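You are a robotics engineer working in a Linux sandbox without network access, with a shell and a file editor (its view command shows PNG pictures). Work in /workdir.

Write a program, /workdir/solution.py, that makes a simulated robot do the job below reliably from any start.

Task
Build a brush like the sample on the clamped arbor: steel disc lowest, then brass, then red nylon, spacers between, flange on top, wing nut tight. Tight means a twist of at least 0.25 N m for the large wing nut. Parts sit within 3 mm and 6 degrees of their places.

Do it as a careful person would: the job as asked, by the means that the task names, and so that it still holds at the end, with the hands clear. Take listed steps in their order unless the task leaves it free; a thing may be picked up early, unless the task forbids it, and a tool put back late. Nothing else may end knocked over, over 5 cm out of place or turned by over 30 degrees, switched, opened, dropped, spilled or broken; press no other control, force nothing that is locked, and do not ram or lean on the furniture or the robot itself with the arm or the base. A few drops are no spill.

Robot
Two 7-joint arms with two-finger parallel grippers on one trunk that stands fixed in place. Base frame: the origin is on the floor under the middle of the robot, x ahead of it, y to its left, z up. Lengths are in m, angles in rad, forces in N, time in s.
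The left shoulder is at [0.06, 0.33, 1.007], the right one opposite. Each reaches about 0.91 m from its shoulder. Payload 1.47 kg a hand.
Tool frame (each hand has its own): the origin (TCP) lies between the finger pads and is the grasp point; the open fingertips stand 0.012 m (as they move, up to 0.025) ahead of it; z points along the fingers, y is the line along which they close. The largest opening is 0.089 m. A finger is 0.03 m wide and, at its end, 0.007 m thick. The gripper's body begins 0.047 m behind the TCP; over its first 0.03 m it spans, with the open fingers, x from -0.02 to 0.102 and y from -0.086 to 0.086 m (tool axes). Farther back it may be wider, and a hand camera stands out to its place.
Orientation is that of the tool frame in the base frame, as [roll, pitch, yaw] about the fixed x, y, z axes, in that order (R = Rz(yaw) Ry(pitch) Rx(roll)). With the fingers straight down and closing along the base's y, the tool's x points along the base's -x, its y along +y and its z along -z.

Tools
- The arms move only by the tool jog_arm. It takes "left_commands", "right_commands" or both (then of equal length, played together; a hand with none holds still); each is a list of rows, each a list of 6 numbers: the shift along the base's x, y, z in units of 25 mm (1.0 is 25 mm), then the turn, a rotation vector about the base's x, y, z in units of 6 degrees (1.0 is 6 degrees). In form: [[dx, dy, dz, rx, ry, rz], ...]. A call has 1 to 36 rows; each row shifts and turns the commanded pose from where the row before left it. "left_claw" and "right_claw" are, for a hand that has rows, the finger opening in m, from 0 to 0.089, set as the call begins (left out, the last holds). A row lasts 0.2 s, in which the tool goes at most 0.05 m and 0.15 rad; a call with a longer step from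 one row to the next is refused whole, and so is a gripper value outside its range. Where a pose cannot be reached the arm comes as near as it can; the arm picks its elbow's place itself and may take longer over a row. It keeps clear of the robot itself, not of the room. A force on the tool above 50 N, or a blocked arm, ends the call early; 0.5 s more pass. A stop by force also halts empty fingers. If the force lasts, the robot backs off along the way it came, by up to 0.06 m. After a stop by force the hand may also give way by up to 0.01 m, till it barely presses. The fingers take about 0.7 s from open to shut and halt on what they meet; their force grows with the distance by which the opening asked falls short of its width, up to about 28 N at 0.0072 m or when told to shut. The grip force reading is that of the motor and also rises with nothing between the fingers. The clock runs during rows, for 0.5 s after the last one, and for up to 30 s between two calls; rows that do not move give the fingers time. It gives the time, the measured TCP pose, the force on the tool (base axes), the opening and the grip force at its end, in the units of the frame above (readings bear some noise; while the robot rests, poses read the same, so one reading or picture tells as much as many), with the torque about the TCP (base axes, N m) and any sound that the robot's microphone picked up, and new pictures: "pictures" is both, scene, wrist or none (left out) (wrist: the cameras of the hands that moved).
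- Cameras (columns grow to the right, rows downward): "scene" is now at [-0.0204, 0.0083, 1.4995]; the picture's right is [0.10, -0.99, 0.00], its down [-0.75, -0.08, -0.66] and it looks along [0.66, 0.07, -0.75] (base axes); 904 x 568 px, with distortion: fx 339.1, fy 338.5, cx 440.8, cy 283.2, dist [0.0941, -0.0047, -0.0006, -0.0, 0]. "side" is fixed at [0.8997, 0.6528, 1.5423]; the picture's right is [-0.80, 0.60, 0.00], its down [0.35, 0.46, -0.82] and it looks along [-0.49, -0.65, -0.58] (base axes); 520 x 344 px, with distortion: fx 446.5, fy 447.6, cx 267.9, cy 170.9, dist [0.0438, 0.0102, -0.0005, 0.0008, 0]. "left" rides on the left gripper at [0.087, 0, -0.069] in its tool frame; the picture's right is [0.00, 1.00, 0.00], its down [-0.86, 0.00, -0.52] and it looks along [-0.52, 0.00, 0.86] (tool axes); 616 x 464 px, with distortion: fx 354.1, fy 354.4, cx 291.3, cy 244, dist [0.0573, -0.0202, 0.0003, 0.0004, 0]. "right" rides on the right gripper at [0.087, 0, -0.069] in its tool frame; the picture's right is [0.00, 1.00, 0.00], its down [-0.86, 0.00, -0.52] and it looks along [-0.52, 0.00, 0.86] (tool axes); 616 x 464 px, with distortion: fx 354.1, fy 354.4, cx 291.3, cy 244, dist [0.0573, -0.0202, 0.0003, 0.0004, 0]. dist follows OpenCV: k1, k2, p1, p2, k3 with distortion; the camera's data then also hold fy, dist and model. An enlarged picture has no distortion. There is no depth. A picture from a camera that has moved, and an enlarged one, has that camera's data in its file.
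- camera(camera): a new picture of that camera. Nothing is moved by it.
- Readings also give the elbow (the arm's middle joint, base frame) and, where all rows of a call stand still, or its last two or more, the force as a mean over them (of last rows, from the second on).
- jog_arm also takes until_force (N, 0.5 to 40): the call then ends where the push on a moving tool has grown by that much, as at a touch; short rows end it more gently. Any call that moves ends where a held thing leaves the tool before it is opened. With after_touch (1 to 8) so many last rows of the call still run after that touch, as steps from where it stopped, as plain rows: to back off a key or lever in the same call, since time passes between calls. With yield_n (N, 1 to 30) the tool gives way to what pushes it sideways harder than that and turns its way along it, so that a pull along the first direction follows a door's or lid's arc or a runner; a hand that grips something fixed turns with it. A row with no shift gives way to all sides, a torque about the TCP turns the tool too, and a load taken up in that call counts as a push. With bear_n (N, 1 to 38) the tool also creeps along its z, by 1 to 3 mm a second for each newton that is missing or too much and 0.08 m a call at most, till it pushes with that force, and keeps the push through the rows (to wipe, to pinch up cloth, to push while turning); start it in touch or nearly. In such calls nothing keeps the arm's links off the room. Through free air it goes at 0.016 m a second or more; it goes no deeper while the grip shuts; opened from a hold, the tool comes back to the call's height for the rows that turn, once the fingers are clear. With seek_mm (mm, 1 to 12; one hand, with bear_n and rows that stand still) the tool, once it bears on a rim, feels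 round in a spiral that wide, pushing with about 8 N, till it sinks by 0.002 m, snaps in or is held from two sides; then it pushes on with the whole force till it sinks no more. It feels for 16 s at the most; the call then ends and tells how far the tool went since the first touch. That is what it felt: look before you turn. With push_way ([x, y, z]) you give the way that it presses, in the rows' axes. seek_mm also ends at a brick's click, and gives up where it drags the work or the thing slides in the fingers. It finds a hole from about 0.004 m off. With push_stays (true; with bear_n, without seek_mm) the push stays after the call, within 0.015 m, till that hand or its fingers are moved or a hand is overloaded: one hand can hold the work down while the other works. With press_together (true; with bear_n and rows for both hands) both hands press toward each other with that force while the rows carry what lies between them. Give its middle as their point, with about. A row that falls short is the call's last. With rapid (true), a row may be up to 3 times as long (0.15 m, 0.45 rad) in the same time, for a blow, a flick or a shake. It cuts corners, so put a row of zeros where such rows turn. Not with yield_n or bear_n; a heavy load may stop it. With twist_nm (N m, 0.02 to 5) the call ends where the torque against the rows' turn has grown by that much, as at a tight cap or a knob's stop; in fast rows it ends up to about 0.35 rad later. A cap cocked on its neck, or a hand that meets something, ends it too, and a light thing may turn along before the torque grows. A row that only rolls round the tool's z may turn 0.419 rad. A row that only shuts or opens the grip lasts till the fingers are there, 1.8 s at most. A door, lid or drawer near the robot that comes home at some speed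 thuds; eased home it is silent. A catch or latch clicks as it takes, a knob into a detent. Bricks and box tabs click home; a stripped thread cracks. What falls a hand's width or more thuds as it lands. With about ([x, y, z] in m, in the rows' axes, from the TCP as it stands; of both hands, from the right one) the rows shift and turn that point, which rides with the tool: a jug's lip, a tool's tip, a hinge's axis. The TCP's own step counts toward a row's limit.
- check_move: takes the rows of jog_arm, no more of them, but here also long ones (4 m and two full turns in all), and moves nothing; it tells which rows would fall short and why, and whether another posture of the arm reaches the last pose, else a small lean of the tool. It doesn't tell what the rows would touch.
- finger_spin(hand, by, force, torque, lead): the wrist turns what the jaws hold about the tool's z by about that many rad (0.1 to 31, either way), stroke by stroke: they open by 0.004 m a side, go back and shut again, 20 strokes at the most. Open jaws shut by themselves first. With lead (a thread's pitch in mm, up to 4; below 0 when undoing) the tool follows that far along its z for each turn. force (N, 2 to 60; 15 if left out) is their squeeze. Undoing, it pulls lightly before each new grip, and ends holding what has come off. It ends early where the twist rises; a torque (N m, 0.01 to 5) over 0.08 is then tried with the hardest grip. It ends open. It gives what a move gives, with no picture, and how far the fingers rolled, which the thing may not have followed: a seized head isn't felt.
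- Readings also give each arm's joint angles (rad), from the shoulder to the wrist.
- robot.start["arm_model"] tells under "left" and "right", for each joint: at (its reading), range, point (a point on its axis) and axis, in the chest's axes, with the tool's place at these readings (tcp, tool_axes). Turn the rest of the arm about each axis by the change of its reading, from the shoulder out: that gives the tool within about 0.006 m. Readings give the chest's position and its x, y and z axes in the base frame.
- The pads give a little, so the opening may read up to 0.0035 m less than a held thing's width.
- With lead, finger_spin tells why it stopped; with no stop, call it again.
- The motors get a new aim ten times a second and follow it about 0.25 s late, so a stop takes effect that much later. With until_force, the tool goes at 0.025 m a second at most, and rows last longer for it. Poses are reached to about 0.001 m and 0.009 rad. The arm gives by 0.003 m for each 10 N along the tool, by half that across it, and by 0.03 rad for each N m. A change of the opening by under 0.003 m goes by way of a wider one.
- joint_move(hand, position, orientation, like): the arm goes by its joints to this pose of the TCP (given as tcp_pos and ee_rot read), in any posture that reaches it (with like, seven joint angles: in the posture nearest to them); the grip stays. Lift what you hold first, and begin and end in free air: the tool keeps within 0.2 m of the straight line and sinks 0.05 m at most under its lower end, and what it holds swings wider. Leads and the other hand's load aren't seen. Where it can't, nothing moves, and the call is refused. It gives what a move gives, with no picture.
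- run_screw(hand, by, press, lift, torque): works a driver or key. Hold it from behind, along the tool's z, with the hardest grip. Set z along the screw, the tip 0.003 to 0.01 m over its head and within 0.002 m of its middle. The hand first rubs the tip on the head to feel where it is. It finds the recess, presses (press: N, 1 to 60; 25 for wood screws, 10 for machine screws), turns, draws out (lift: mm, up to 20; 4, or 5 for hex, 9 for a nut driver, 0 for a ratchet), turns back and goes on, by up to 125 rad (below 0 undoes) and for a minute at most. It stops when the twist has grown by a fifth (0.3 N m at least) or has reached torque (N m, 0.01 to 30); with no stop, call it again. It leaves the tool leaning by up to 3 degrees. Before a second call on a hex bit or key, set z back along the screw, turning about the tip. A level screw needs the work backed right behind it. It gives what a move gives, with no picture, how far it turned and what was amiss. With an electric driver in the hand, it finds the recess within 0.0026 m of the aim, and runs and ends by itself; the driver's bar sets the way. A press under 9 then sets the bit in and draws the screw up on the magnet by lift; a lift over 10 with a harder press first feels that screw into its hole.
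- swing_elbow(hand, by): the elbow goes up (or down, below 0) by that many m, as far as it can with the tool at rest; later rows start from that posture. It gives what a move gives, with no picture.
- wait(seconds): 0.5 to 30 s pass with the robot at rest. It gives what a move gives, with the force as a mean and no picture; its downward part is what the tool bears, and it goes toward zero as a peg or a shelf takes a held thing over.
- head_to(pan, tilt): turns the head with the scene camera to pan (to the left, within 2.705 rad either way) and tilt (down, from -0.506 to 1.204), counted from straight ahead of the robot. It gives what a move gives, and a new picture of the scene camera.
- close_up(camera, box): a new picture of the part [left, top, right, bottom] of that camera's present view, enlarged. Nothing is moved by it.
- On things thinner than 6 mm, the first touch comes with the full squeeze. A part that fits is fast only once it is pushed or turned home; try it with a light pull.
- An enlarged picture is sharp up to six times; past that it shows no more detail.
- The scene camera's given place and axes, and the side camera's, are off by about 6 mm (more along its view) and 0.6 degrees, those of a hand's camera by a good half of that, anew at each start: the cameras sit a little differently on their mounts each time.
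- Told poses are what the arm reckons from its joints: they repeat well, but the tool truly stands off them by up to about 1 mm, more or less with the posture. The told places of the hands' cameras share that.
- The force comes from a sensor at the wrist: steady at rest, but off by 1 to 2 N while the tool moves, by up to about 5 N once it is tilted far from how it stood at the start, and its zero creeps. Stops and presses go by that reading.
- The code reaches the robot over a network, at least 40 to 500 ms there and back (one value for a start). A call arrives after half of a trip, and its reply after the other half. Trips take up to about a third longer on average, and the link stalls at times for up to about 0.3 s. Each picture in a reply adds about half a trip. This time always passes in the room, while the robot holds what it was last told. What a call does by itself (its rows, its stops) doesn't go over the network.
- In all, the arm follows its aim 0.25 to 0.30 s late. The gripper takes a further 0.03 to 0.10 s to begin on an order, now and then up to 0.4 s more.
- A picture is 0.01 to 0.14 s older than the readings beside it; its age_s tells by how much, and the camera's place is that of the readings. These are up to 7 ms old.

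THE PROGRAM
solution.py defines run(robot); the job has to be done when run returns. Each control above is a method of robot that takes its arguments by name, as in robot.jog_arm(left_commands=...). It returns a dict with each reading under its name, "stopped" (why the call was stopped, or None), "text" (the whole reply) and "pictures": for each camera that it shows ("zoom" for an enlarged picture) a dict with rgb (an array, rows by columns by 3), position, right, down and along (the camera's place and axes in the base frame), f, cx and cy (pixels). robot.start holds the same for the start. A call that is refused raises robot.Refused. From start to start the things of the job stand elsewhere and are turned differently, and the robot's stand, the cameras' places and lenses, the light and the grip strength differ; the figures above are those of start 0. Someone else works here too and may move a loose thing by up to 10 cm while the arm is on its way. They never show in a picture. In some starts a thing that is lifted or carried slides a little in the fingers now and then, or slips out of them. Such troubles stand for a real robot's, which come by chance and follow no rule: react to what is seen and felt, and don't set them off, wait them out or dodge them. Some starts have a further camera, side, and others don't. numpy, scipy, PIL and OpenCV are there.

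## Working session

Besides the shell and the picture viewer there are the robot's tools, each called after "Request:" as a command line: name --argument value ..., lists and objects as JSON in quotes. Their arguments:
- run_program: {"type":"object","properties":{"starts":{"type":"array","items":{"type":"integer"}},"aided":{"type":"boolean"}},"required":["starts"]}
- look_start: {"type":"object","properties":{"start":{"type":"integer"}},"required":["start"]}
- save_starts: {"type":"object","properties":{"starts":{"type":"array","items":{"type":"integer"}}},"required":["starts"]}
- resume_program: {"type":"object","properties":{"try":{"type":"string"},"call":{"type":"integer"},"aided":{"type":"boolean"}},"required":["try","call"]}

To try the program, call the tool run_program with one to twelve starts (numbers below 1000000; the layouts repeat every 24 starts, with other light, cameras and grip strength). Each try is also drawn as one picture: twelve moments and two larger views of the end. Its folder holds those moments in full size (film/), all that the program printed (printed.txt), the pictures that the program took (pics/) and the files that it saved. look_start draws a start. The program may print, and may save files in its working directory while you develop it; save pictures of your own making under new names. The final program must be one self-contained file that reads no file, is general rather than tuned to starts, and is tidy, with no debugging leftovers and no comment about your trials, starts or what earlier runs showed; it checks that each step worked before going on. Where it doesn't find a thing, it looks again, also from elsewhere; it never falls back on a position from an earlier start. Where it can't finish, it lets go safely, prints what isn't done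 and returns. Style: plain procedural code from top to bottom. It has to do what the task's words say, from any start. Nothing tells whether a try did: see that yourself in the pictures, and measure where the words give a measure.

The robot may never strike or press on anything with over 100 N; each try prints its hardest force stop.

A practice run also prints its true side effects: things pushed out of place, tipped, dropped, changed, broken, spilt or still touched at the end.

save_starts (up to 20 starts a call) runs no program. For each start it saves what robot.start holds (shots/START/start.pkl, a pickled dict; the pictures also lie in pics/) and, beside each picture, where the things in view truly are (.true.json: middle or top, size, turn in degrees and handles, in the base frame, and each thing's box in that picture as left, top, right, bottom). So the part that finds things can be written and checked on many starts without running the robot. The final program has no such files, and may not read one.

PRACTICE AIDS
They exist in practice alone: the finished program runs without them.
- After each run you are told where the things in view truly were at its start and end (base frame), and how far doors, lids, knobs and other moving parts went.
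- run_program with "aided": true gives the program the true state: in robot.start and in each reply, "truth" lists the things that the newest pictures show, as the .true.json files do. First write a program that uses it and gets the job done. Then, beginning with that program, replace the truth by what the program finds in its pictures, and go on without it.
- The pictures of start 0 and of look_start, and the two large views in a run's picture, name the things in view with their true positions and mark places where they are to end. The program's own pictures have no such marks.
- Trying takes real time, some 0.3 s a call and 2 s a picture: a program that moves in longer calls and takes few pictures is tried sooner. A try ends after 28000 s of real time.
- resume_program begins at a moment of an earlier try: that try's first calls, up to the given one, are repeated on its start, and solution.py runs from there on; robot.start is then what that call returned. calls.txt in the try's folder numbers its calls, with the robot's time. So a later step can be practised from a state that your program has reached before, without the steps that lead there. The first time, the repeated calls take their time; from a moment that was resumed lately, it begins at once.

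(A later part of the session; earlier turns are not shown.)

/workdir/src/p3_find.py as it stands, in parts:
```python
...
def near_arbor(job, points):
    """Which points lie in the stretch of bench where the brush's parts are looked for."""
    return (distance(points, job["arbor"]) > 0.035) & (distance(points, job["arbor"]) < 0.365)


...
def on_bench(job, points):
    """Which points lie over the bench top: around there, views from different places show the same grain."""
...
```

```bash
cd /workdir && cat src/p3_find.py src/p4_survey.py
```

```text
# ---------------------------------------------------------------- finding things

def ring_kernel(inner, outer, cell):
    """Weights that average over a ring, and the bearing of each weight."""
    x, y = np.moveaxis(grid((0, 0), 0, outer + cell, cell)[..., :2], -1, 0)
    radius = np.hypot(x, y)
    weights = np.clip(np.minimum(radius - inner, outer - radius) / cell + 0.5, 0, 1)
    return np.float32(weights / weights.sum()), np.float32(np.arctan2(y, x))


def weighted(image, weights):
    return cv2.filter2D(np.float32(image), -1, np.float32(weights), borderType=cv2.BORDER_CONSTANT)


def ring_mean(image, inner, outer, cell):
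    return weighted(image, ring_kernel(inner, outer, cell)[0])


def edge_field(colours, seen, cell):
    """Edges as complex numbers: twice the bearing across the edge, and a strength up to one."""
    smooth = cv2.GaussianBlur(colours, (0, 0), 0.0006 / cell)
    slope = (np.gradient(smooth, axis=1) + 1j * np.gradient(smooth, axis=0)) * 0.001 / cell
    return (slope ** 2).sum(2) / ((np.abs(slope) ** 2).sum(2) + 0.02) * cv2.erode(np.uint8(seen), np.ones((5, 5)))


def circle_score(edges, radius, cell):
    """How much of a circle of that radius the edges draw around each cell."""
    weights, angle = ring_kernel(radius - 0.0007, radius + 0.0007, cell)
    return weighted(edges.real, weights * np.cos(2 * angle)) + weighted(edges.imag, weights * np.sin(2 * angle))


def merged(job, views, points, cell):
    """Edges and colours (set against the bench's) of a level grid, averaged over the views that see it."""
    edges, colours, count = 0, 0, 0
    for view in views:
        layer, seen = laid_out(job, view, points)
        edges = edges + edge_field(layer, seen, cell)
        colours = colours + (layer - view["tint"]) * seen[..., None]
        count = count + seen
    return edges / np.maximum(count, 1), colours / np.maximum(count, 1)[..., None], count


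def find_arbor(job, centre, half):
    """The arbor's axis: a round collar above a small blue base. None if no view shows it."""
    cell = 0.001
    points = grid(centre, job["bench"] + COLLAR_TOP, half, cell)
    collar = circle_score(merged(job, job["views"], points, cell)[0], COLLAR_RADIUS, cell)
    colours = merged(job, job["views"], points - [0, 0, 0.03], cell)[1]
    blue = np.clip((colours[..., 1] - colours[..., 0] - 0.22) / 0.2, 0, 1)
    base = ring_mean(blue, 0.018, 0.030, cell) - 1.5 * ring_mean(blue, 0.056, 0.075, cell)
    scores = np.maximum(collar, 0) * np.maximum(base, 0)
    top = summit(scores) if scores.max() > 0.15 else None
    return None if top is None else points[0, 0, :2] + top * cell


def find_circles(job, views, centre, height, radii, reach):
    """The common middle of circles at that height within reach of the centre, and how plainly they show."""
    cell = 0.0003
    points = grid(centre, job["bench"] + height, max(radii) + reach + 0.003, cell)
    edges = merged(job, views, points, cell)[0]
    scores = np.mean([circle_score(edges, radius, cell) for radius in radii], 0)
    scores[distance(points, centre) > reach] = -1
    return points[0, 0, :2] + summit(scores) * cell, scores.max()


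def near_arbor(job, points):
    """Which points lie in the stretch of bench where the brush's parts are looked for."""
    return (distance(points, job["arbor"]) > 0.035) & (distance(points, job["arbor"]) < 0.365)


def find_parts(job, view):
    """The loose parts that the view shows lying flat near the arbor, as (kind, place)."""
    cell = 0.0007
    points = grid(view["position"], job["bench"] + 0.009, 0.3, cell)
    edges, colours, _ = merged(job, [view], points, cell)
    bristles, hub = ring_mean(colours, 0.015, 0.023, cell), ring_mean(colours, 0.007, 0.009, cell)
    red, yellow = bristles[..., 0] - bristles[..., 1], bristles[..., 1] - bristles[..., 2]
    rims = {kind: circle_score(edges, PARTS[kind]["circles"][-1], cell) for kind in ("spacer", "flange", "nut")}
    disc = 1.4 * circle_score(edges, DISC["circles"][-1], cell)
    rims.update(nylon=disc * (red > 0.2), brass=disc * (yellow > 0.2), steel=disc * (red < -0.12))
    hollow = hub.mean(2) > ring_mean(colours, 0, 0.004, cell).mean(2)
    colourless = np.abs(hub[..., 1] - hub[..., 0] - 0.22) < 0.14
    scores = np.clip(circle_score(edges, BORE_RADIUS, cell), 0, 1) * np.clip(np.max(list(rims.values()), 0), 0, 1)
    scores *= hollow & colourless & near_arbor(job, points)
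    found = []
    while scores.max() > 0.25:
        row, column = np.unravel_index(scores.argmax(), scores.shape)
        found.append((max(rims, key=lambda kind: rims[kind][row, column]), points[row, column, :2]))
        cv2.circle(scores, (int(column), int(row)), int(0.016 / cell), 0, -1)
    return found


def note_parts(job, view):
    """Brings the list of loose parts up to date with the view; returns those that it shows."""
    found = find_parts(job, view)
    job["parts"] = found + [(kind, place) for kind, place in job["parts"]
                            if not laid_out(job, view, grid(place, job["bench"], 0.02, 0.01))[1].all()
                            and all(np.linalg.norm(place - other) > 0.02 for _, other in found)]
    return found


def wing_bearing(job, view, place, foot):
    """The direction of the nut's wings: where the most grey metal stands out from the hub."""
    points = grid(place, job["bench"] + foot + 0.016, 0.022, 0.0005)
    colours = merged(job, [view], points, 0.0005)[1]
    x, y = np.moveaxis(points[..., :2] - place, -1, 0)
    grey = np.clip((colours[..., 2] - colours[..., 0]) / 0.3, 0, 1) * (np.abs(np.hypot(x, y) - 0.018) < 0.003)
    return max(np.arange(0, np.pi, 0.03), key=lambda wings: np.sum(grey * np.cos(np.arctan2(y, x) - wings) ** 40))


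def find_sample(job, centre):
    """The place of the sample brush, known by its red disc high above the bench; None if it is not near."""
    cell = 0.002
    points = grid(centre, job["bench"] + 0.095, 0.3, cell)
    colours = merged(job, job["views"], points, cell)[1]
    red = np.clip((colours[..., 0] - colours[..., 1] - 0.1) / 0.3, 0, 1)
    scores = ring_mean(red, 0.019, 0.025, cell) - 0.5 * ring_mean(red, 0.030, 0.036, cell)
    scores *= distance(points, job["arbor"]) > 0.06
    return points.reshape(-1, 3)[scores.argmax(), :2] if scores.max() > 0.3 else None


def stack_top(job):
    return COLLAR_TOP + sum(PARTS[kind]["thickness"] for kind in job["built"])


def bulky(cells, cell):
    """Those of the cells that belong to a broad patch."""
    return cv2.morphologyEx(np.uint8(cells), cv2.MORPH_OPEN, np.ones((round(0.028 / cell) | 1,) * 2)) > 0


def on_bench(job, points):
    """Which points lie over the bench top: around there, views from different places show the same grain."""
    cell = 0.002
    level = grid(job["arbor"], job["bench"], 0.4, cell)
    total, power, count = 0, 0, 0
    for view in {tuple(np.round(view["position"][:2] / 0.1)): view for view in job["views"]}.values():
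        pattern, seen = grain(job, view, level)
        total, power, count = total + pattern, power + pattern ** 2, count + seen
    agreed = cv2.blur(total ** 2 - power, (21, 21)) > 0.25 * cv2.blur(power * (count - 1), (21, 21)) + 1e-5
    filled = cv2.morphologyEx(np.uint8(bulky(agreed, cell / 2)), cv2.MORPH_CLOSE, np.ones((41, 41)), borderValue=0)
    return sample(filled, (points - level[0, 0])[..., :2] / cell) > 0


def relief(job, views, points, cell):
    """How high things stand on each cell of a grid: small things, goggles, grinder, arbor and sample."""
    edges, colours, _ = merged(job, views, points, cell)
    colours = cv2.GaussianBlur(np.float32(colours), (0, 0), 0.0015 / cell)
    red, yellow = colours[..., 0] - colours[..., 1], colours[..., 1] - colours[..., 2]
    odd = (np.abs(red) > 0.15) | (yellow > 0.3) | (np.abs(edges) > 0.4)
    _, labels, sizes, _ = cv2.connectedComponentsWithStats(np.uint8(odd))
    heights = 0.01 * (odd & (sizes[labels, cv2.CC_STAT_AREA] * cell ** 2 > 6e-5))
    heights[(red < -0.33) & (distance(points, job["arbor"]) < 0.042)] = 0.02

    unknown = distance(points, job["arbor"]) > 0.065
    for kind, place in job["parts"]:
        unknown &= distance(points, place) > PARTS[kind]["span"] / 2 + 0.004
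    heights[unknown & (red + yellow < -0.7)] = 0.04
    heights[bulky(unknown & (red + yellow < -0.28) & (colours.mean(2) > 0.3), cell)] = 0.08

    aloft = cv2.GaussianBlur(np.float32(merged(job, views, points + [0, 0, 0.1], cell)[1]), (0, 0), 0.003 / cell)
    behind = (points[..., :2] - job["arbor"]) @ direction(bearing(job["arbor"])) > 0.15
    heights[bulky(unknown & behind & (aloft[..., 0] - aloft[..., 1] < -0.1), cell)] = 0.12

    posts = [(place, PARTS[kind]["width"] / 2, 0.01) for kind, place in job["parts"]]
    posts += [(job["arbor"], 0.006, SHAFT_TOP), (job["arbor"], 0.027 if job["built"] else COLLAR_RADIUS, stack_top(job))]
    brush = find_sample(job, points.mean((0, 1)))
    if brush is not None:
        posts += [(brush, 0.028, 0.13), (brush, 0.044, 0.03)]
    for place, radius, height in posts:
        heights = np.maximum(heights, height * (distance(points, place) < radius))
    return heights


def toppled_shape(kind, axis, cell):
    """A picture, from above, of the part lying on its side with its axis along that bearing."""
    part, size = PARTS[kind], round(0.031 / cell)
    half = np.array(TOPPLED_NUT) if kind == "nut" else np.array([(1, 1), (-1, 1)]) * [part["thickness"], part["width"]] / 2
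    corners = np.vstack([half, half[::-1] * [1, -1]]) @ [direction(axis), direction(axis + np.pi / 2)]
    shape = np.zeros((2 * size + 1, 2 * size + 1), np.uint8)
    cv2.fillPoly(shape, [np.int32((corners / cell + size) * 16)], 255, cv2.LINE_AA, shift=4)
    return cv2.GaussianBlur(shape / 255, (0, 0), 0.0006 / cell)


def find_toppled(job, view, kind):
    """Place and axis of a part of this kind that the view shows lying on its side, as a list of one or none."""
    cell = 0.001
    points = grid(view["position"], job["bench"] + 0.007, 0.18, cell)
    edges, colours, _ = merged(job, [view], points, cell)
    heights = relief(job, [view], points, cell)
    red, yellow = colours[..., 0] - colours[..., 1], colours[..., 1] - colours[..., 2]
    own = {"nylon": red > 0.2, "brass": yellow > 0.2}.get(kind, np.abs(red + 0.22) < 0.15) & (heights < 0.025)
    for other, place in job["parts"]:
        own &= distance(points, place) > PARTS[other]["span"] / 2
    trust = 1.0 * (near_arbor(job, points) & on_bench(job, points))
    for spot, _, _ in job["tries"]:
        trust[distance(points, spot) < 0.02] *= 0.87
    best, found = 0.28, []
    for axis in np.arange(0, 2 * np.pi, 0.1):
        shape = toppled_shape(kind, axis, cell)
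        rim = (np.gradient(shape, axis=1) + 1j * np.gradient(shape, axis=0)) ** 2
        border = cv2.dilate(shape, np.ones((11, 11))) - cv2.dilate(shape, np.ones((5, 5)))
        outline = (weighted(edges.real, rim.real) + weighted(edges.imag, rim.imag)) / np.abs(rim).sum()
        filling = weighted(own, shape / shape.sum()) - 0.5 * weighted(heights > 0, border / border.sum())
        scores = np.maximum(outline, 0) * filling * trust
        if scores.max() > best:
            best, found = scores.max(), [(points.reshape(-1, 3)[scores.argmax(), :2], axis)]
    note("toppled", kind, best, found)
    return found


# ---------------------------------------------------------------- looking around

def look_down(job, hand, place, height=LOOK_HEIGHT):
    """A view from straight above the place, or from as near to that as the arm gets."""
    rise(job, hand)
    base = shoulder(job, hand)[:2]
    heading = outward(job, hand, place)
    stretch = np.clip(distance(place, base) - 0.045, 0.33, 0.68)
    go(job, hand, over_bench(job, base + stretch * direction(heading), height), heading, 0.5, 0.03, claw=OPEN)
    job["views"].append(look(job, hand))
    return job["views"][-1]


def places_around(centre, offsets):
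    """Places at the given (ahead, left) offsets from the centre, as seen from the robot."""
    return [centre + ahead * direction(bearing(centre)) + left * direction(bearing(centre) + np.pi / 2)
            for ahead, left in offsets]


def overview(job, hand, centre):
    """A row of views across the centre; they tell the bench's height."""
    views = [look_down(job, hand, place, 0.28) for place in places_around(centre, [(0, -0.14), (0, 0), (0, 0.14)])]
    calibrate(job, hand, centre)
    return views


def circle_round(job, hand, place):
    """Views of the place from all sides; they tell how the camera sits on the hand."""
    views = [look_down(job, hand, place, TRAVEL_HEIGHT)]
    position = over_bench(job, place, TRAVEL_HEIGHT)
    go(job, hand, position)
    middle = middle_heading(job, hand)
    for turn in (-2.4, -1.2, 0.0, 1.2, 2.4):
        go(job, hand, position, middle + turn)
        views.append(look(job, hand))
    job["views"] += views[1:]
    calibrate(job, hand, place)
    job["bench_for"][hand] = job["bench"]
    return views


def use_hand(job, hand, place):
    """Hands the bench over to this arm, whose camera is measured near the place if it is not yet."""
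    if job["hand"] != hand:
        park(job, OTHER[hand])
        job["hand"] = hand
    unwind(job, hand)
    if hand not in job["bench_for"]:
        if hand not in job["mount"]:
            overview(job, hand, place)
        circle_round(job, hand, place)
    job["bench"] = job["bench_for"][hand]


def reaches(job, hand, place):
    """Whether the upright hand can take a part from that place on the bench."""
    far_enough = np.linalg.norm(place - shoulder(job, hand)[:2]) > 0.25
    return far_enough and lean_needed(job, hand, over_bench(job, place, 0.04)) == 0


def nearer_hand(job, place):
    return min(OTHER, key=lambda hand: np.linalg.norm(shoulder(job, hand)[:2] - place))


def survey(job):
    """Finds the bench, the arbor and the parts, and picks the arm that builds the brush."""
    views = [make_view(job["robot"].start["pictures"][name], name) for name in ("scene", "left", "right")]
    job["bench"] = rough_bench(job, views)
    aim = head_aim(views[0], job["bench"])
    for centre in places_around(aim, [(0, 0), (0, -0.25), (0, 0.25), (0.15, 0), (-0.15, 0)]):
        job["hand"] = nearer_hand(job, centre)
        park(job, OTHER[job["hand"]])
        unwind(job, job["hand"])
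        try:
            overview(job, job["hand"], centre)
        except RuntimeError as setback:
            print("Looking elsewhere:", setback)
            continue
        job["arbor"] = find_arbor(job, centre, 0.35)
        if job["arbor"] is not None:
            break
    else:
        raise RuntimeError("the arbor is not to be seen")

    for view in job["views"]:
        note_parts(job, view)
    job["builder"] = min((job["hand"], OTHER[job["hand"]]), key=lambda hand: (
        lean_needed(job, hand, over_bench(job, job["arbor"], SHAFT_TOP + 0.045)),
        sum(not reaches(job, hand, place) for _, place in job["parts"])))
    use_hand(job, job["builder"], job["arbor"])
    job["arbor"], plainness = find_circles(job, job["views"][-6:], job["arbor"], COLLAR_TOP, [COLLAR_RADIUS], 0.012)
    if plainness < 0.35:
        raise RuntimeError("the arbor's collar is not to be made out")


def locate(job, hand, kind, place):
    """Looks down on the part. Returns the view, its place and, if it lies on its side, its axis; None if it is gone."""
    for _ in range(3):
        view, expected = look_down(job, hand, place), place
        job["parts"] = [entry for entry in job["parts"] if distance(entry[1], expected) > 0.01]
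        flat = [(spot, None) for other, spot in note_parts(job, view) if other == kind]
        found = flat or find_toppled(job, view, kind)
        if not found:
            return None
        place, axis = min(found, key=lambda entry: distance(entry[0], expected))
        if distance(place, expected) < 0.025:
            job["parts"] += [] if flat else [(kind, place)]
            return view, place, axis
    return None


def taking_hand(job, place):
    return job["builder"] if reaches(job, job["builder"], place) else nearer_hand(job, place)


def seek_part(job, kind):
    """Locates a part of this kind where one was last seen; failing that, both hands search the bench for it."""
    lookouts = places_around(job["arbor"], [(-0.05, 0), (0, -0.17), (0, 0.17), (0.1, 0), (-0.12, -0.15),
                                            (-0.12, 0.15), (0.08, -0.3), (0.08, 0.3), (-0.1, -0.32), (-0.1, 0.32)])
    searches = [(job["builder"], lookout) for lookout in lookouts]
    searches += [(hand, lookout) for hand in OTHER for lookout in lookouts if hand == nearer_hand(job, lookout)]
    for _ in range(50):
        known = [place for other, place in job["parts"] if other == kind]
        if known:
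            place = min(known, key=lambda place: lean_needed(job, job["builder"], over_bench(job, place, 0.1)))
            use_hand(job, taking_hand(job, place), place)
            found = locate(job, job["hand"], kind, place)
            if found and (reaches(job, job["hand"], found[1]) or job["hand"] == taking_hand(job, found[1])):
                return found
        elif searches:
            hand, lookout = searches.pop(0)
            use_hand(job, hand, lookout)
            view = look_down(job, hand, lookout)
            if all(other != kind for other, _ in note_parts(job, view)):
                job["parts"] += [(kind, place) for place, _ in find_toppled(job, view, kind)]
    raise LookupError("no %s part is to be seen on the bench" % kind)
```

```bash
cd /workdir && cat src/p5_pick.py src/p6_build.py
```

```text
# ---------------------------------------------------------------- taking and laying down

def hand_blocks(opening):
    """Fingers, linkage, body, back, camera and wrist as boxes in the tool frame: least x, greatest x, |y| and z."""
    return [(-0.0155, 0.0155, opening / 2 + 0.013, fingertip(opening)), (-0.008, 0.008, 0.055 + 0.37 * opening, -0.025),
            (-0.026, 0.036, 0.052, -0.045), (-0.058, 0.0, 0.017, -0.083), (0.0, 0.112, 0.017, -0.064),
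            (-0.06, 0.06, 0.06, -0.15)]


def stoop(opening, pitch):
    """How far the fingers' lowest corner lies under the TCP."""
    return fingertip(opening) * np.cos(pitch) + 0.0155 * abs(np.sin(pitch))


def surroundings(job, views, place, radius):
    """Points on the things around the place; what lies low within the radius is the part itself."""
    cell = 0.002
    points = grid(place, job["bench"] + 0.008, 0.26, cell)
    heights = relief(job, views, points, cell)
    heights[(distance(points, place) < radius) & (heights < 0.015)] = 0
    kept = distance(points, place) < 0.06
    kept[::3, ::3] = True
    places, heights = points[kept, :2], heights[kept]
    return np.vstack([np.column_stack([places, job["bench"] + np.minimum(heights, level + 0.03)])[heights > level]
                      for level in np.arange(0, 0.13, 0.03)])


def grip_cost(job, hand, things, place, opening, heading, pitch):
    """Grows as the hand, gripping at the place, comes near other things or near the limits of its arm."""
    lean = tipping(heading, pitch)
    position = over_bench(job, place + GRIP_SHIFTS[pitch] * direction(heading), stoop(opening, pitch))
    x, y, z = ((things - position) @ attitude(heading, lean).as_matrix()).T
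    gaps = [np.max([back - x, x - front, np.abs(y) - side, z - end], 0).min(initial=1)
            for back, front, side, end in hand_blocks(opening)]
    wrist_folded = pitch * np.cos(heading - outward(job, hand, place)) > 0.58
    return (np.exp(-np.array(gaps) / 0.004).sum() + 30 * lean_needed(job, hand, position, lean) + 30 * wrist_folded
            + 0.003 * wrap(heading - middle_heading(job, hand)) ** 2)


def choose_grip(job, hand, kind, view, place, axis, opening):
    """Heading and pitch for taking the part: upright, or so as to turn a toppled one over, where there is room."""
    things = surroundings(job, [view], place, PARTS[kind]["span"] / 2 + 0.007)
    middle = middle_heading(job, hand)
    wings = wing_bearing(job, view, place, 0.0) if kind == "nut" and axis is None else None
    costs = {}
    for heading, pitch in itertools.product(middle + np.arange(-2.7, 2.71, 0.06), PITCHES):
        costs[heading, pitch] = abs(pitch) + 0.5 * (pitch != 0)
        if wings is not None:
            askew = abs(wrap(2 * (heading - wings)) / 2)
            costs[heading, pitch] += askew ** 2 + 30 * (askew > 0.7)
        elif axis is not None:
            costs[heading, pitch] += 0.8 + 0.5 * abs(np.sin(2 * (heading - axis))) + 0.3 * abs(np.sin(heading - axis))
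    if axis is not None:
        for heading in [axis] if kind == "nut" else [axis, axis + np.pi]:
            costs[heading, TURN_FROM] = 30 * (abs(wrap(heading - middle)) > 2.8)
    for heading, pitch in costs:
        costs[heading, pitch] += grip_cost(job, hand, things, place, opening, heading, pitch)
        costs[heading, pitch] += sum(np.cos(heading - tried) ** 8 for spot, tried, tried_pitch in job["tries"]
                                     if distance(spot, place) < 0.01 and tried_pitch == pitch)
    note("grip", kind, axis, np.array(min(costs, key=costs.get)), min(costs.values()))
    return min(costs, key=costs.get)


def holds(job, hand):
    return abs(reading(job, hand, "grip_width") - job["held"]["width"]) < 0.003


def check_hold(job, hand):
    if not holds(job, hand):
        raise RuntimeError("the %s part slipped out of the fingers" % job["held"]["kind"])


def squeeze(job, hand, width):
    """Closes the fingers hard on something of that width; tells whether they have met it."""
    rest(job, hand, 1, claw=max(0.0, width - 0.02))
    return -0.0035 < reading(job, hand, "grip_width") - width < 0.0015


def touch_down(job, hand, place, heading, pitch, height):
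    """Lowers the TCP to a little under that height, slowly at the end, and stops at any touch."""
    if not move(job, hand, over_bench(job, place, height + 0.008), heading, pitch, step=0.005, until_force=4):
        move(job, hand, over_bench(job, place, height - 0.006), heading, pitch, step=0.001, until_force=3)


def close_look(job, hand, kind, view, place):
    """From just above the part: its exact place, how high it is propped up, and how plainly it shows."""
    near, part = look(job, hand), PARTS[kind]
    circles = [BORE_RADIUS] + part["circles"]
    raised = max(np.arange(0, 0.023, 0.002), key=lambda height: find_circles(
        job, [view, near], place, part["thickness"] + height, circles, 0.005)[1])
    raised *= raised > 0.003
    return raised, *find_circles(job, [near], place, part["thickness"] + raised, circles, 0.005)


def take(job, hand, kind, view, place, axis):
    """Grips the part that the view shows at the place and lifts it."""
    part = PARTS[kind]
    opening = part["opening"] if axis is None else part["span"] + 0.014
    go(job, hand, over_bench(job, place, TRAVEL_HEIGHT), claw=opening)
    heading, pitch = choose_grip(job, hand, kind, view, place, axis, opening)
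    first_try = all(distance(spot, place) > 0.01 for spot, _, _ in job["tries"])
    job["tries"].append((place, heading, pitch))
    shift, low = GRIP_SHIFTS[pitch] * direction(heading), stoop(opening, pitch)
    go(job, hand, over_bench(job, place + shift, TRAVEL_HEIGHT), heading, pitch, tolerance=0.002)
    if move(job, hand, over_bench(job, place + shift, low + 0.035), heading, pitch, step=0.005, until_force=4):
        raise RuntimeError("the hand met something on its way down to the %s part" % kind)

    raised, flat = 0.0, False
    if axis is None:
        raised, spot, plainness = close_look(job, hand, kind, view, place)
        note("close", raised * 1000, (spot - place) * 1000, plainness)
        if plainness < 0.33 and first_try:
            raise RuntimeError("the %s part no longer lies flat under the hand" % kind)
        if kind == "nut" and raised > 0.008:
            rise(job, hand)
            return take(job, hand, kind, view, place, wing_bearing(job, view, place, -0.008) + np.pi / 2)
        place, flat = (place, False) if plainness < 0.33 else (spot, raised == 0)
    go(job, hand, over_bench(job, place + shift, low + 0.033), heading, pitch, tolerance=0.001)
    touch_down(job, hand, place + shift, heading, pitch, low + (raised + 0.006 if raised else 0))
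    foot = tool_pose(job, hand)[0][2] - low
    if foot > job["bench"] + raised + (0.005 if flat else 0.013):
        raise RuntimeError("the hand met something on its way down to the %s part" % kind)

    width = part["width"] if axis is None else part["span"]
    move(job, hand, np.append(place + shift, foot + stoop(width, pitch) + (0.0008 if pitch else 0.0015)), heading, pitch)
    if flat or pitch == TURN_FROM:
        gripped = squeeze(job, hand, width)
    else:
        rest(job, hand, 1, claw=0)
        gripped = reading(job, hand, "grip_width") > 0.005
    if not gripped:
        raise RuntimeError("the fingers did not close on the %s part" % kind)
    job["held"] = {"kind": kind, "width": reading(job, hand, "grip_width"), "opening": opening, "pitch": pitch,
                   "depth": tool_pose(job, hand)[0][2] - foot, "upright": flat and pitch == 0,
                   "axis": None if axis is None else axis - heading}
    job["parts"] = [entry for entry in job["parts"] if distance(entry[1], place) > 0.008]
    job["tries"] = []
    rise(job, hand)
    check_hold(job, hand)


def let_go(job, hand):
    """Opens just enough to free what is held and lifts the hand away."""
    if job["held"] is not None:
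        rest(job, hand, 3, claw=job["held"]["opening"])
        job["held"] = None
    rise(job, hand)


def free_spot(job, hand, blocked):
    """A bare spot of the bench, away from tall things, that this hand and the building hand both reach."""
    cell = 0.002
    points = grid(job["arbor"], job["bench"], 0.3, cell)
    heights = relief(job, job["views"], points, cell)
    for place in blocked:
        heights[distance(points, place) < 0.02] = 0.1
    bare = (heights == 0) & on_bench(job, points) & (distance(points, job["arbor"]) < 0.29)
    room, headroom = (cv2.distanceTransform(np.uint8(free), cv2.DIST_L2, 5) * cell for free in (bare, heights < 0.04))
    merits = (np.minimum(room, 0.05) + 0.3 * np.minimum(headroom, 0.11) - 0.05 * distance(points, job["arbor"])
              - 0.12 * np.maximum(distance(points, shoulder(job, job["builder"])), 0.5))
    spots = points[::4, ::4, :2].reshape(-1, 2)[np.argsort(-merits[::4, ::4].ravel())]
    return next(spot for spot in spots if reaches(job, hand, spot) and reaches(job, job["builder"], spot))


def bring_down(job, hand, place):
    """Lowers the held part at the place, a toppled one turned over or ready for that; tells whether it is down."""
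    held = job["held"]
    pitch = TURN_TO if held["pitch"] == TURN_FROM else held["pitch"]
    rise(job, hand)
    go(job, hand, over_bench(job, place, TRAVEL_HEIGHT), middle_heading(job, hand))
    things = surroundings(job, job["views"], place, 0.0)
    headings = middle_heading(job, hand) + np.arange(-2.4, 2.41, 0.1)
    costs = np.array([grip_cost(job, hand, things, place, held["opening"], heading, pitch) for heading in headings])
    if held["axis"] is not None and pitch != TURN_TO:
        costs += (np.abs(wrap(headings + held["axis"] - outward(job, hand, place))) - 2.3) ** 2
    heading = headings[costs.argmin()]
    note("aside", place, heading - outward(job, hand, place), pitch, costs.min())
    stand = place + GRIP_SHIFTS[pitch] * direction(heading)
    go(job, hand, over_bench(job, stand, TRAVEL_HEIGHT), heading)
    go(job, hand, over_bench(job, stand, TRAVEL_HEIGHT), heading, pitch)
    touch_down(job, hand, stand, heading, pitch, stoop(held["width"], pitch))
    check_hold(job, hand)
    note("down", (tool_pose(job, hand)[0][2] - job["bench"] - stoop(held["width"], pitch)) * 1000)
    return tool_pose(job, hand)[0][2] < job["bench"] + stoop(held["width"], pitch) + 0.025


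def set_aside(job, hand):
    """Lays the held part on a free spot."""
    spots = [free_spot(job, hand, [])]
    while not bring_down(job, hand, spots[-1]):
        if len(spots) > 3:
            raise RuntimeError("no spot is free for the %s part" % job["held"]["kind"])
        spots.append(free_spot(job, hand, spots))
    job["parts"].insert(0, (job["held"]["kind"], spots[-1]))
    let_go(job, hand)


def fetch(job, kind):
    """Gets a part upright into the building hand; one that is far off, hemmed in or toppled is first set aside."""
    for _ in range(5):
        view, place, axis = seek_part(job, kind)
        take(job, job["hand"], kind, view, place, axis)
        if job["hand"] == job["builder"] and job["held"]["upright"]:
            return
        set_aside(job, job["hand"])
    raise RuntimeError("the %s part cannot be gripped upright" % kind)


# ---------------------------------------------------------------- building

def held_foot(job, hand):
    """The height of the held part's underside."""
    return tool_pose(job, hand)[0][2] - job["held"]["depth"] - job["bench"]


def lower_to(job, hand, place, heading, foot, step):
    """Lowers the held part until its underside is at that height or it meets something."""
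    move(job, hand, over_bench(job, place, foot + job["held"]["depth"]), heading, step=step, until_force=4)
    check_hold(job, hand)


def aim_bore(job, hand, heading):
    """Looks at the held part and brings its bore over the shaft; returns where the hand then stands."""
    kind, depth = job["held"]["kind"], job["held"]["depth"]
    go(job, hand, over_bench(job, job["arbor"], SHAFT_TOP + depth + 0.02), heading)
    position, _, lean = tool_pose(job, hand)
    top = held_foot(job, hand) + PARTS[kind]["thickness"]
    bore, plainness = find_circles(job, [look(job, hand)], position, top, [BORE_RADIUS] + PARTS[kind]["circles"], 0.012)
    check_hold(job, hand)
    if plainness < 0.14:
        raise RuntimeError("the %s part does not sit straight in the fingers" % kind)
    offset = attitude(heading, lean).inv().apply(over_bench(job, bore, top) - position)
    note("held", kind, offset * 1000, plainness, depth * 1000)
    place = job["arbor"] - attitude(heading, lean).apply(offset * [1, 0, 1])[:2]
    go(job, hand, over_bench(job, place, SHAFT_TOP + depth + 0.01), heading, tolerance=0.0007)
    return place


def thread_on(job, hand):
    """Lowers the held part onto the shaft until it rests; the hand feels for the way where it catches."""
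    kind = job["held"]["kind"]
    go(job, hand, over_bench(job, job["arbor"], TRAVEL_HEIGHT), middle_heading(job, hand))
    heading = middle_heading(job, hand)
    for _ in range(3):
        lower_to(job, hand, aim_bore(job, hand, heading), heading, SHAFT_TOP - 0.012, 0.0015)
        slid = held_foot(job, hand) - SHAFT_TOP
        note("tip", kind, slid * 1000)
        if not 0.001 < slid < 0.009:
            break
        job["held"]["depth"] += slid + 0.001

    seat = SHAFT_TOP - 0.006 if kind == "nut" else stack_top(job)
    for _ in range(4):
        if seat + 0.0025 < held_foot(job, hand) < SHAFT_TOP - 0.0035:
            lower_to(job, hand, tool_pose(job, hand)[0], heading, seat - 0.004, 0.003)
        caught = held_foot(job, hand)
        note("seat", kind, (caught - seat) * 1000)
        if caught < seat + 0.0025:
            return
        rest(job, hand, 4, bear_n=4, seek_mm=5)
        note("seek", (held_foot(job, hand) - seat) * 1000)
        if held_foot(job, hand) > SHAFT_TOP - 0.0035:
            raise RuntimeError("the %s part does not go onto the shaft" % kind)
        if held_foot(job, hand) > caught - 0.002:
            return


def feel_top(job, hand, heading):
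    """Presses lightly on the stack, a fingertip on either side of the shaft; returns the stack's height."""
    opening = 0.014
    tip = fingertip(opening)
    rise(job, hand)
    go(job, hand, over_bench(job, job["arbor"], TRAVEL_HEIGHT), heading, claw=opening)
    go(job, hand, over_bench(job, job["arbor"], SHAFT_TOP + tip + 0.025), heading, tolerance=0.0007)
    move(job, hand, over_bench(job, job["arbor"], stack_top(job) + tip + 0.001), heading, step=0.003, until_force=4)
    height = tool_pose(job, hand)[0][2] - tip - job["bench"]
    note("felt", (height - stack_top(job)) * 1000)
    rise(job, hand)
    return height


def recover(job):
    """Leaves whatever the working hand still holds where it is safe, and lifts the hand."""
    hand, held = job["hand"], job["held"]
    if held is not None and holds(job, hand):
        on_shaft = np.linalg.norm(tool_pose(job, hand)[0][:2] - job["arbor"]) < 0.02
        if not (on_shaft and held_foot(job, hand) < SHAFT_TOP - 0.0035):
            set_aside(job, hand)
    elif held is not None:
        job["parts"].append((held["kind"], tool_pose(job, hand)[0][:2]))
    elif reading(job, hand, "gripper_force") > 5:
        rest(job, hand, 3, claw=min(reading(job, hand, "grip_width") + 0.014, OPEN))
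    let_go(job, hand)


def put_on(job, kind):
    """One try at bringing a part from the bench onto the shaft; tells whether it may have got there."""
    carried = False
    try:
        fetch(job, kind)
        carried = True
        thread_on(job, job["builder"])
        let_go(job, job["builder"])
    except RuntimeError as setback:
        print("Setback:", setback)
        recover(job)
    return carried


def add_part(job, kind):
    """Puts a disc, a spacer or the flange on, until the stack has grown by its thickness."""
    hand = job["builder"]
    for _ in range(10):
        if put_on(job, kind):
            growth = feel_top(job, hand, middle_heading(job, hand)) - stack_top(job)
            if abs(growth - PARTS[kind]["thickness"]) < 0.003:
                job["built"].append(kind)
                return
            if growth > 0.005:
                raise RuntimeError("the %s part does not lie flat on the stack" % kind)
    raise RuntimeError("the %s part could not be put on" % kind)


# ---------------------------------------------------------------- the wing nut

def feel_nut(job, hand):
    """The height of the nut's foot on the shaft, or None; the hand is left above it, in line with its wings."""
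    view = look_down(job, hand, job["arbor"], TRAVEL_HEIGHT)
    wings = wing_bearing(job, view, job["arbor"], stack_top(job) + 0.005)
    go(job, hand, over_bench(job, job["arbor"], TRAVEL_HEIGHT))
    middle = middle_heading(job, hand)
    note("wings", np.degrees(wings))
    foot = feel_top(job, hand, middle + wrap(2 * (wings - middle - 1)) / 2 + 1) - PARTS["nut"]["thickness"]
    return foot if foot > stack_top(job) - 0.004 else None


def regrip_nut(job, hand, foot, heading):
    """Opens past the wings, turns the hand to the heading and grips the hub, centred on the shaft."""
    rest(job, hand, 1, claw=0.062)
    go(job, hand, over_bench(job, job["arbor"], foot + NUT_DEPTH), heading, tolerance=0.0006)
    if not squeeze(job, hand, PARTS["nut"]["width"]):
        raise RuntimeError("the fingers did not close on the nut's hub")


def turn_nut(job, hand, angle, drop=0.0, pause=0, **options):
    """Turns the gripped nut clockwise; tells whether the turn was stopped."""
    count = int(abs(angle) / 0.2) + 1
    return jog(job, hand, [[0, 0, -drop / count, 0, 0, -angle / count]] * count + [[0] * 6] * pause, **options)


def run_nut_down(job, hand, foot):
    """Screws the nut down by half turns, pressing it into the thread at first, until it meets the flange."""
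    middle = middle_heading(job, hand)
    for stroke in range(26):
        turn = wrap(tool_pose(job, hand)[1] - middle)
        turn += np.pi * (turn < -0.6)
        regrip_nut(job, hand, foot, middle + turn)
        angle = turn + 0.85
        if stroke < 3 and foot > SHAFT_TOP - 0.009:
            turn_nut(job, hand, angle, bear_n=4)
            foot -= THREAD_PITCH * angle / (2 * np.pi)
            note("pressed", (foot - stack_top(job)) * 1000, (tool_pose(job, hand)[0][2] - NUT_DEPTH - job["bench"] - stack_top(job)) * 1000)
            continue
        drop = min(THREAD_PITCH * angle / (2 * np.pi), foot - stack_top(job) + 0.0005)
        stopped = turn_nut(job, hand, angle, drop, twist_nm=0.12)
        foot -= drop
        note("stroke", (foot - stack_top(job)) * 1000, stopped)
        if stopped and foot < stack_top(job) + 0.003:
            return
    raise RuntimeError("the wing nut does not come down onto the flange")


def tighten_nut(job, hand):
    """Turns on in small steps until the twist, averaged over the last of them, is well past tight."""
    twists, middle = [], middle_heading(job, hand)
    while len(twists) < 4 or np.mean(twists[-4:]) < FINAL_TWIST:
        if len(twists) > 120:
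            raise RuntimeError("the wing nut does not get tight")
        position, heading, _ = tool_pose(job, hand)
        if wrap(heading - middle) < -2.7:
            regrip_nut(job, hand, position[2] - NUT_DEPTH - job["bench"], heading + np.pi)
        turn_nut(job, hand, 0.06, pause=3)
        twists.append(reading(job, hand, "ft_torque")[2])
    note("twists", np.round(twists, 2))
    turn_nut(job, hand, -0.14, pause=2)
    rest(job, hand, 1, claw=0.062)
    rise(job, hand)


def add_nut(job):
    """Sets the wing nut on the shaft and screws it on, until it is tight and sits on the flange."""
    hand, foot, tight = job["builder"], None, False
    for _ in range(14):
        if foot is None and not put_on(job, "nut"):
            continue
        if foot is not None:
            try:
                rest(job, hand, 1, claw=0.062)
                move(job, hand, over_bench(job, job["arbor"], foot + NUT_DEPTH + 0.002), step=0.005, until_force=4)
                run_nut_down(job, hand, foot)
                tighten_nut(job, hand)
                tight = True
            except RuntimeError as setback:
                print("Setback:", setback)
                recover(job)
        foot = feel_nut(job, hand)
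        if tight and foot is not None and foot < stack_top(job) + 0.003:
            job["built"].append("nut")
            return
    raise RuntimeError("the wing nut could not be screwed on")


def run(robot):
    job = {"robot": robot, "reading": robot.start, "hand": None, "views": [], "mount": {}, "bench_for": {},
           "parts": [], "tries": [], "held": None, "built": []}
    try:
        survey(job)
        for kind in STACK:
            add_part(job, kind)
        add_nut(job)
        print("The brush is built and its wing nut is tight.")
    except (RuntimeError, LookupError, robot.Refused) as failure:
        print("Not done: %s. Still missing: %s." % (failure, ", ".join((STACK + ["tight nut"])[len(job["built"]):])))
    try:
        if job["hand"] is not None:
            recover(job)
            park(job, job["hand"])
    except (RuntimeError, robot.Refused) as failure:
        print("The hand could not be taken clear:", failure)
```

```bash
cd /workdir && cat t6.py && diff src_v2/p3_find.py src/p3_find.py; cat dd.py; cat src/devtail.py; cat src/x_inject.py; ls runs | tail -5
```

```text
from dd import *
ims=[]
for job in list(devs('033*'))+list(devs('032*'))[::2]:
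    V=[v for v in job['all'] if v['by'] in('look_down','circle_round')]
    for n in (9,60):
        job['views']=V[:n]; job['parts']=[]; job['built']=[]
        for v in job['views'][-9:]: note_parts(job,v)
        P=grid(job['arbor'],job['bench'],.42,.003); H=relief(job,job['views'],P,.003)
        im=col(merged(job,job['views'],P,.003)[1]); outline(im,H)
        t0=time.time();im[~on_bench(job,P)]//=3; print(len(job['views']),round(time.time()-t0,2),end='; ')
        s=(free_spot(job,job['builder'],[])-P[0,0,:2])/.003; cv2.circle(im,(int(s[0]),int(s[1])),9,(255,255,0),1)
        ims.append(im[::-1])
save(ims,6)
128,134d127
< def on_bench(job, points):
<     """Which points of a grid at the bench's height lie on its top: there, all views show the same grain."""
<     patterns, seen = np.swapaxes([grain(job, view, points) for view in job["views"]], 0, 1)
<     power = (patterns ** 2).sum(0)
<     return cv2.blur(patterns.sum(0) ** 2 - power, (21, 21)) > 0.2 * cv2.blur(power * (seen.sum(0) - 1), (21, 21)) + 1e-6
< 
< 
139a133,145
> def on_bench(job, points):
>     """Which points lie over the bench top: around there, views from different places show the same grain."""
>     cell = 0.002
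>     level = grid(job["arbor"], job["bench"], 0.4, cell)
>     total, power, count = 0, 0, 0
>     for view in {tuple(np.round(view["position"][:2] / 0.1)): view for view in job["views"]}.values():
>         pattern, seen = grain(job, view, level)
>         total, power, count = total + pattern, power + pattern ** 2, count + seen
>     agreed = cv2.blur(total ** 2 - power, (21, 21)) > 0.25 * cv2.blur(power * (count - 1), (21, 21)) + 1e-5
>     filled = cv2.morphologyEx(np.uint8(bulky(agreed, cell / 2)), cv2.MORPH_CLOSE, np.ones((41, 41)), borderValue=0)
>     return sample(filled, (points - level[0, 0])[..., :2] / cell) > 0
> 
> 
152a159
>     heights[unknown & (red + yellow < -0.7)] = 0.04
188a196,198
>     trust = 1.0 * (near_arbor(job, points) & on_bench(job, points))
>     for spot, _, _ in job["tries"]:
>         trust[distance(points, spot) < 0.02] *= 0.87
196c206
<         scores = np.maximum(outline, 0) * filling * near_arbor(job, points)
---
>         scores = np.maximum(outline, 0) * filling * trust
from dev import *
def unpack(v): return dict(v,rgb=cv2.imdecode(v['jpg'],1),seen=cv2.imdecode(v['mask'],0))
def devs(pat):
    for f in sorted(glob.glob('runs/'+pat+'/dev.pkl')):
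        job=pickle.load(open(f,'rb')); job['id']=f.split('start')[1].split('/')[0]; job['robot']=type('R',(),{'start':job['start']})
        job['all']=[unpack(v) for v in job['all']]
        yield job
def outline(im,H):
    for lo,c in ((.005,(0,255,0)),(.015,(0,255,255)),(.04,(255,0,255)),(.1,(255,255,255))):
        cv2.drawContours(im,cv2.findContours(np.uint8(H>lo),cv2.RETR_LIST,cv2.CHAIN_APPROX_NONE)[0],-1,c,1)


import pickle, builtins, sys, traceback
np.set_printoptions(precision=2, suppress=True, linewidth=200)
DEV = {"n": 0, "job": None, "truth": {}, "all": []}
def note(*a):
    a = [round(float(x), 2) if isinstance(x, (float, np.floating)) else x for x in a]
    builtins.print("[%d]" % DEV["n"], *a, file=open("log.txt", "a"))
def print(*a):
    builtins.print(*a); note("PRINT", *a)
_survey, _look, _run = survey, look, run
def survey(job):
    DEV["job"] = job; _survey(job)
    note("survey", job["builder"], job["bench"] * 1000, job["arbor"] * 1000, [k for k, _ in job["parts"]])
def look(job, hand):
    v = _look(job, hand)
    DEV["all"].append(dict(v, rgb=None, seen=None, n=DEV["n"], by=sys._getframe(1).f_code.co_name, truth=DEV.get("last"), bench=job["bench"], held=job["held"],
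                           mount=job["mount"].get(hand), pose=tool_pose(job, hand), jpg=cv2.imencode(".png", v["rgb"])[1], mask=cv2.imencode(".png", v["seen"])[1]))
    return v
class Spy:
    def __init__(self, robot): self.r = robot
    def __getattr__(self, name):
        f = getattr(self.r, name)
        if name in ("start", "Refused"): return f
        def call(**k):
            DEV["n"] += 1
            r = f(**k)
            if r.get("truth") is not None: DEV["last"] = r["truth"]
            h = "left" if "left_commands" in k or k.get("hand") == "left" else "right"
            if name not in ("camera", "close_up", "check_move"):
                extra = [l[:170] for l in r["text"].split("\n") if not l.startswith(("left_", "right_", "right j", "left j", "chest", "head", "time"))]
                builtins.print(DEV["n"], sys._getframe(3).f_code.co_name, h[0], r["time"], r[h + "_tcp_pos"], r[h + "_ee_rot"], "F", r[h + "_force"], "Tz", r[h + "_ft_torque"][2], "w", r[h + "_grip_width"], "q", r[h + "_joint angles"],
                               {a: b for a, b in k.items() if "commands" not in a}, extra, file=open("moves.txt", "a"))
            return r
        return call
def run(robot):
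    try: _run(Spy(robot))
    finally:
        job = DEV["job"]
        pickle.dump(dict({k: v for k, v in job.items() if k not in ("robot", "reading", "views")}, all=DEV["all"], start={k: v for k, v in robot.start.items() if k != "pictures"}), open("dev.pkl", "wb"))

# fault injection: the fingers open now and then while a part is carried
RNG = np.random.default_rng()
INJ = {"claw": {}, "grip": None, "when": None, "count": {}}
_jog = jog
def truth_of(job, kind):
    name = {"steel": "steel brush", "brass": "brass", "nylon": "nylon", "spacer": "spacer", "flange": "flange", "nut": "wing nut"}[kind]
    return [(np.round((np.array(t["centre"]) - [*job["arbor"], .85]) * 1000).astype(int).tolist(), t.get("tilt")) for t in DEV.get("last", []) if name in t["name"]]
def jog(job, hand, rows, claw=None, **options):
    if claw is not None: INJ["claw"][hand] = claw
    held = job["held"]; rows = np.reshape(rows, (-1, 6))
    if held is not None and held is not INJ["grip"]:
        INJ["grip"] = held; key = (held["kind"], len(job["built"]))
        INJ["when"] = RNG.choice(WHEN) if INJ["count"].get(key, 0) < MOST and RNG.random() < RATE else None
    if held is not None and INJ["when"] and claw is None and holds(job, hand) and len(rows) > 2:
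        path = tool_pose(job, hand)[0] + np.cumsum(rows[:, :3], 0)
        r, foot = distance(path, job["arbor"]), path[:, 2] - held["depth"] - job["bench"]
        ok = {"near": (r < 0.05) & (r > 0.004), "over": (r < 0.006) & (foot < 0.16), "any": (foot > 0.04) & (RNG.random(len(r)) < 0.1)}[INJ["when"]] & ((foot > SHAFT_TOP) | (r > 0.03))
        if ok.any() and (INJ["when"] != "over" or RNG.random() < .6):
            k = RNG.choice(np.flatnonzero(ok)) + 1; key = (held["kind"], len(job["built"]))
            INJ["count"][key] = INJ["count"].get(key, 0) + 1; shut = INJ["claw"][hand]
            _jog(job, hand, np.vstack([rows[:k], np.zeros((1, 6))]))
            _jog(job, hand, np.zeros((3, 6)), held["width"] + 0.006)
            _jog(job, hand, np.zeros((3, 6)), shut, pictures="wrist")
            note("INJECT", INJ["when"], held["kind"], len(job["built"]), "r", r[k - 1] * 1000, "foot", foot[k - 1] * 1000, "->", truth_of(job, held["kind"]))
            INJ["when"] = None
            job["reading"] = dict(job["reading"], stopped="injected slip")
            return True
    return _jog(job, hand, rows, claw, **options)
_print = print
def print(*a): note("PRINT", *a); (a[0].startswith(("The brush", "Not done", "The hand"))) and builtins.print(*a)
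033_start269
033_start275
033_start278
033_start280
033_start284
```

```bash
cd /workdir && grep -h toppled runs/03[0-3]*/log.txt runs/029*/log.txt | grep -v '\[\]$' | awk '{print $3,$4}' | sort | tr '\n' ';' ; echo; python3 - <<'E'
import re
s=open('src/p3_find.py').read()
s=s.replace("    trust = 1.0 * (near_arbor(job, points) & on_bench(job, points))\n","    trust = near_arbor(job, points) * (0.8 + 0.2 * on_bench(job, points))\n")
open('src/p3_find.py','w').write(s)
s=open('src/p4_survey.py').read()
s=s.replace("""            job["parts"] += [] if flat else [(kind, place)]
""","""            if axis is not None:
                job["parts"].append((kind, place))
""")
open('src/p4_survey.py','w').write(s)
E
./mk.sh
```

```text
nut 0.33;nut 0.39;nut 0.41;nut 0.46;nut 0.46;nut 0.47;nut 0.48;nut 0.57;spacer 0.28;spacer 0.28;spacer 0.28;spacer 0.28;spacer 0.29;spacer 0.29;spacer 0.29;spacer 0.29;spacer 0.3;spacer 0.3;spacer 0.3;spacer 0.3;spacer 0.31;spacer 0.31;spacer 0.31;spacer 0.31;spacer 0.32;spacer 0.33;spacer 0.33;spacer 0.33;spacer 0.33;spacer 0.34;spacer 0.34;spacer 0.36;spacer 0.36;spacer 0.37;spacer 0.38;spacer 0.38;spacer 0.39;spacer 0.5;spacer 0.62;spacer 0.72;spacer 0.75;steel 0.29;steel 0.3;steel 0.3;steel 0.31;steel 0.33;steel 0.34;steel 0.36;steel 0.36;steel 0.36;steel 0.38;
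1140 solution.pygrep: runs/029*/log.txt: No such file or directory
```

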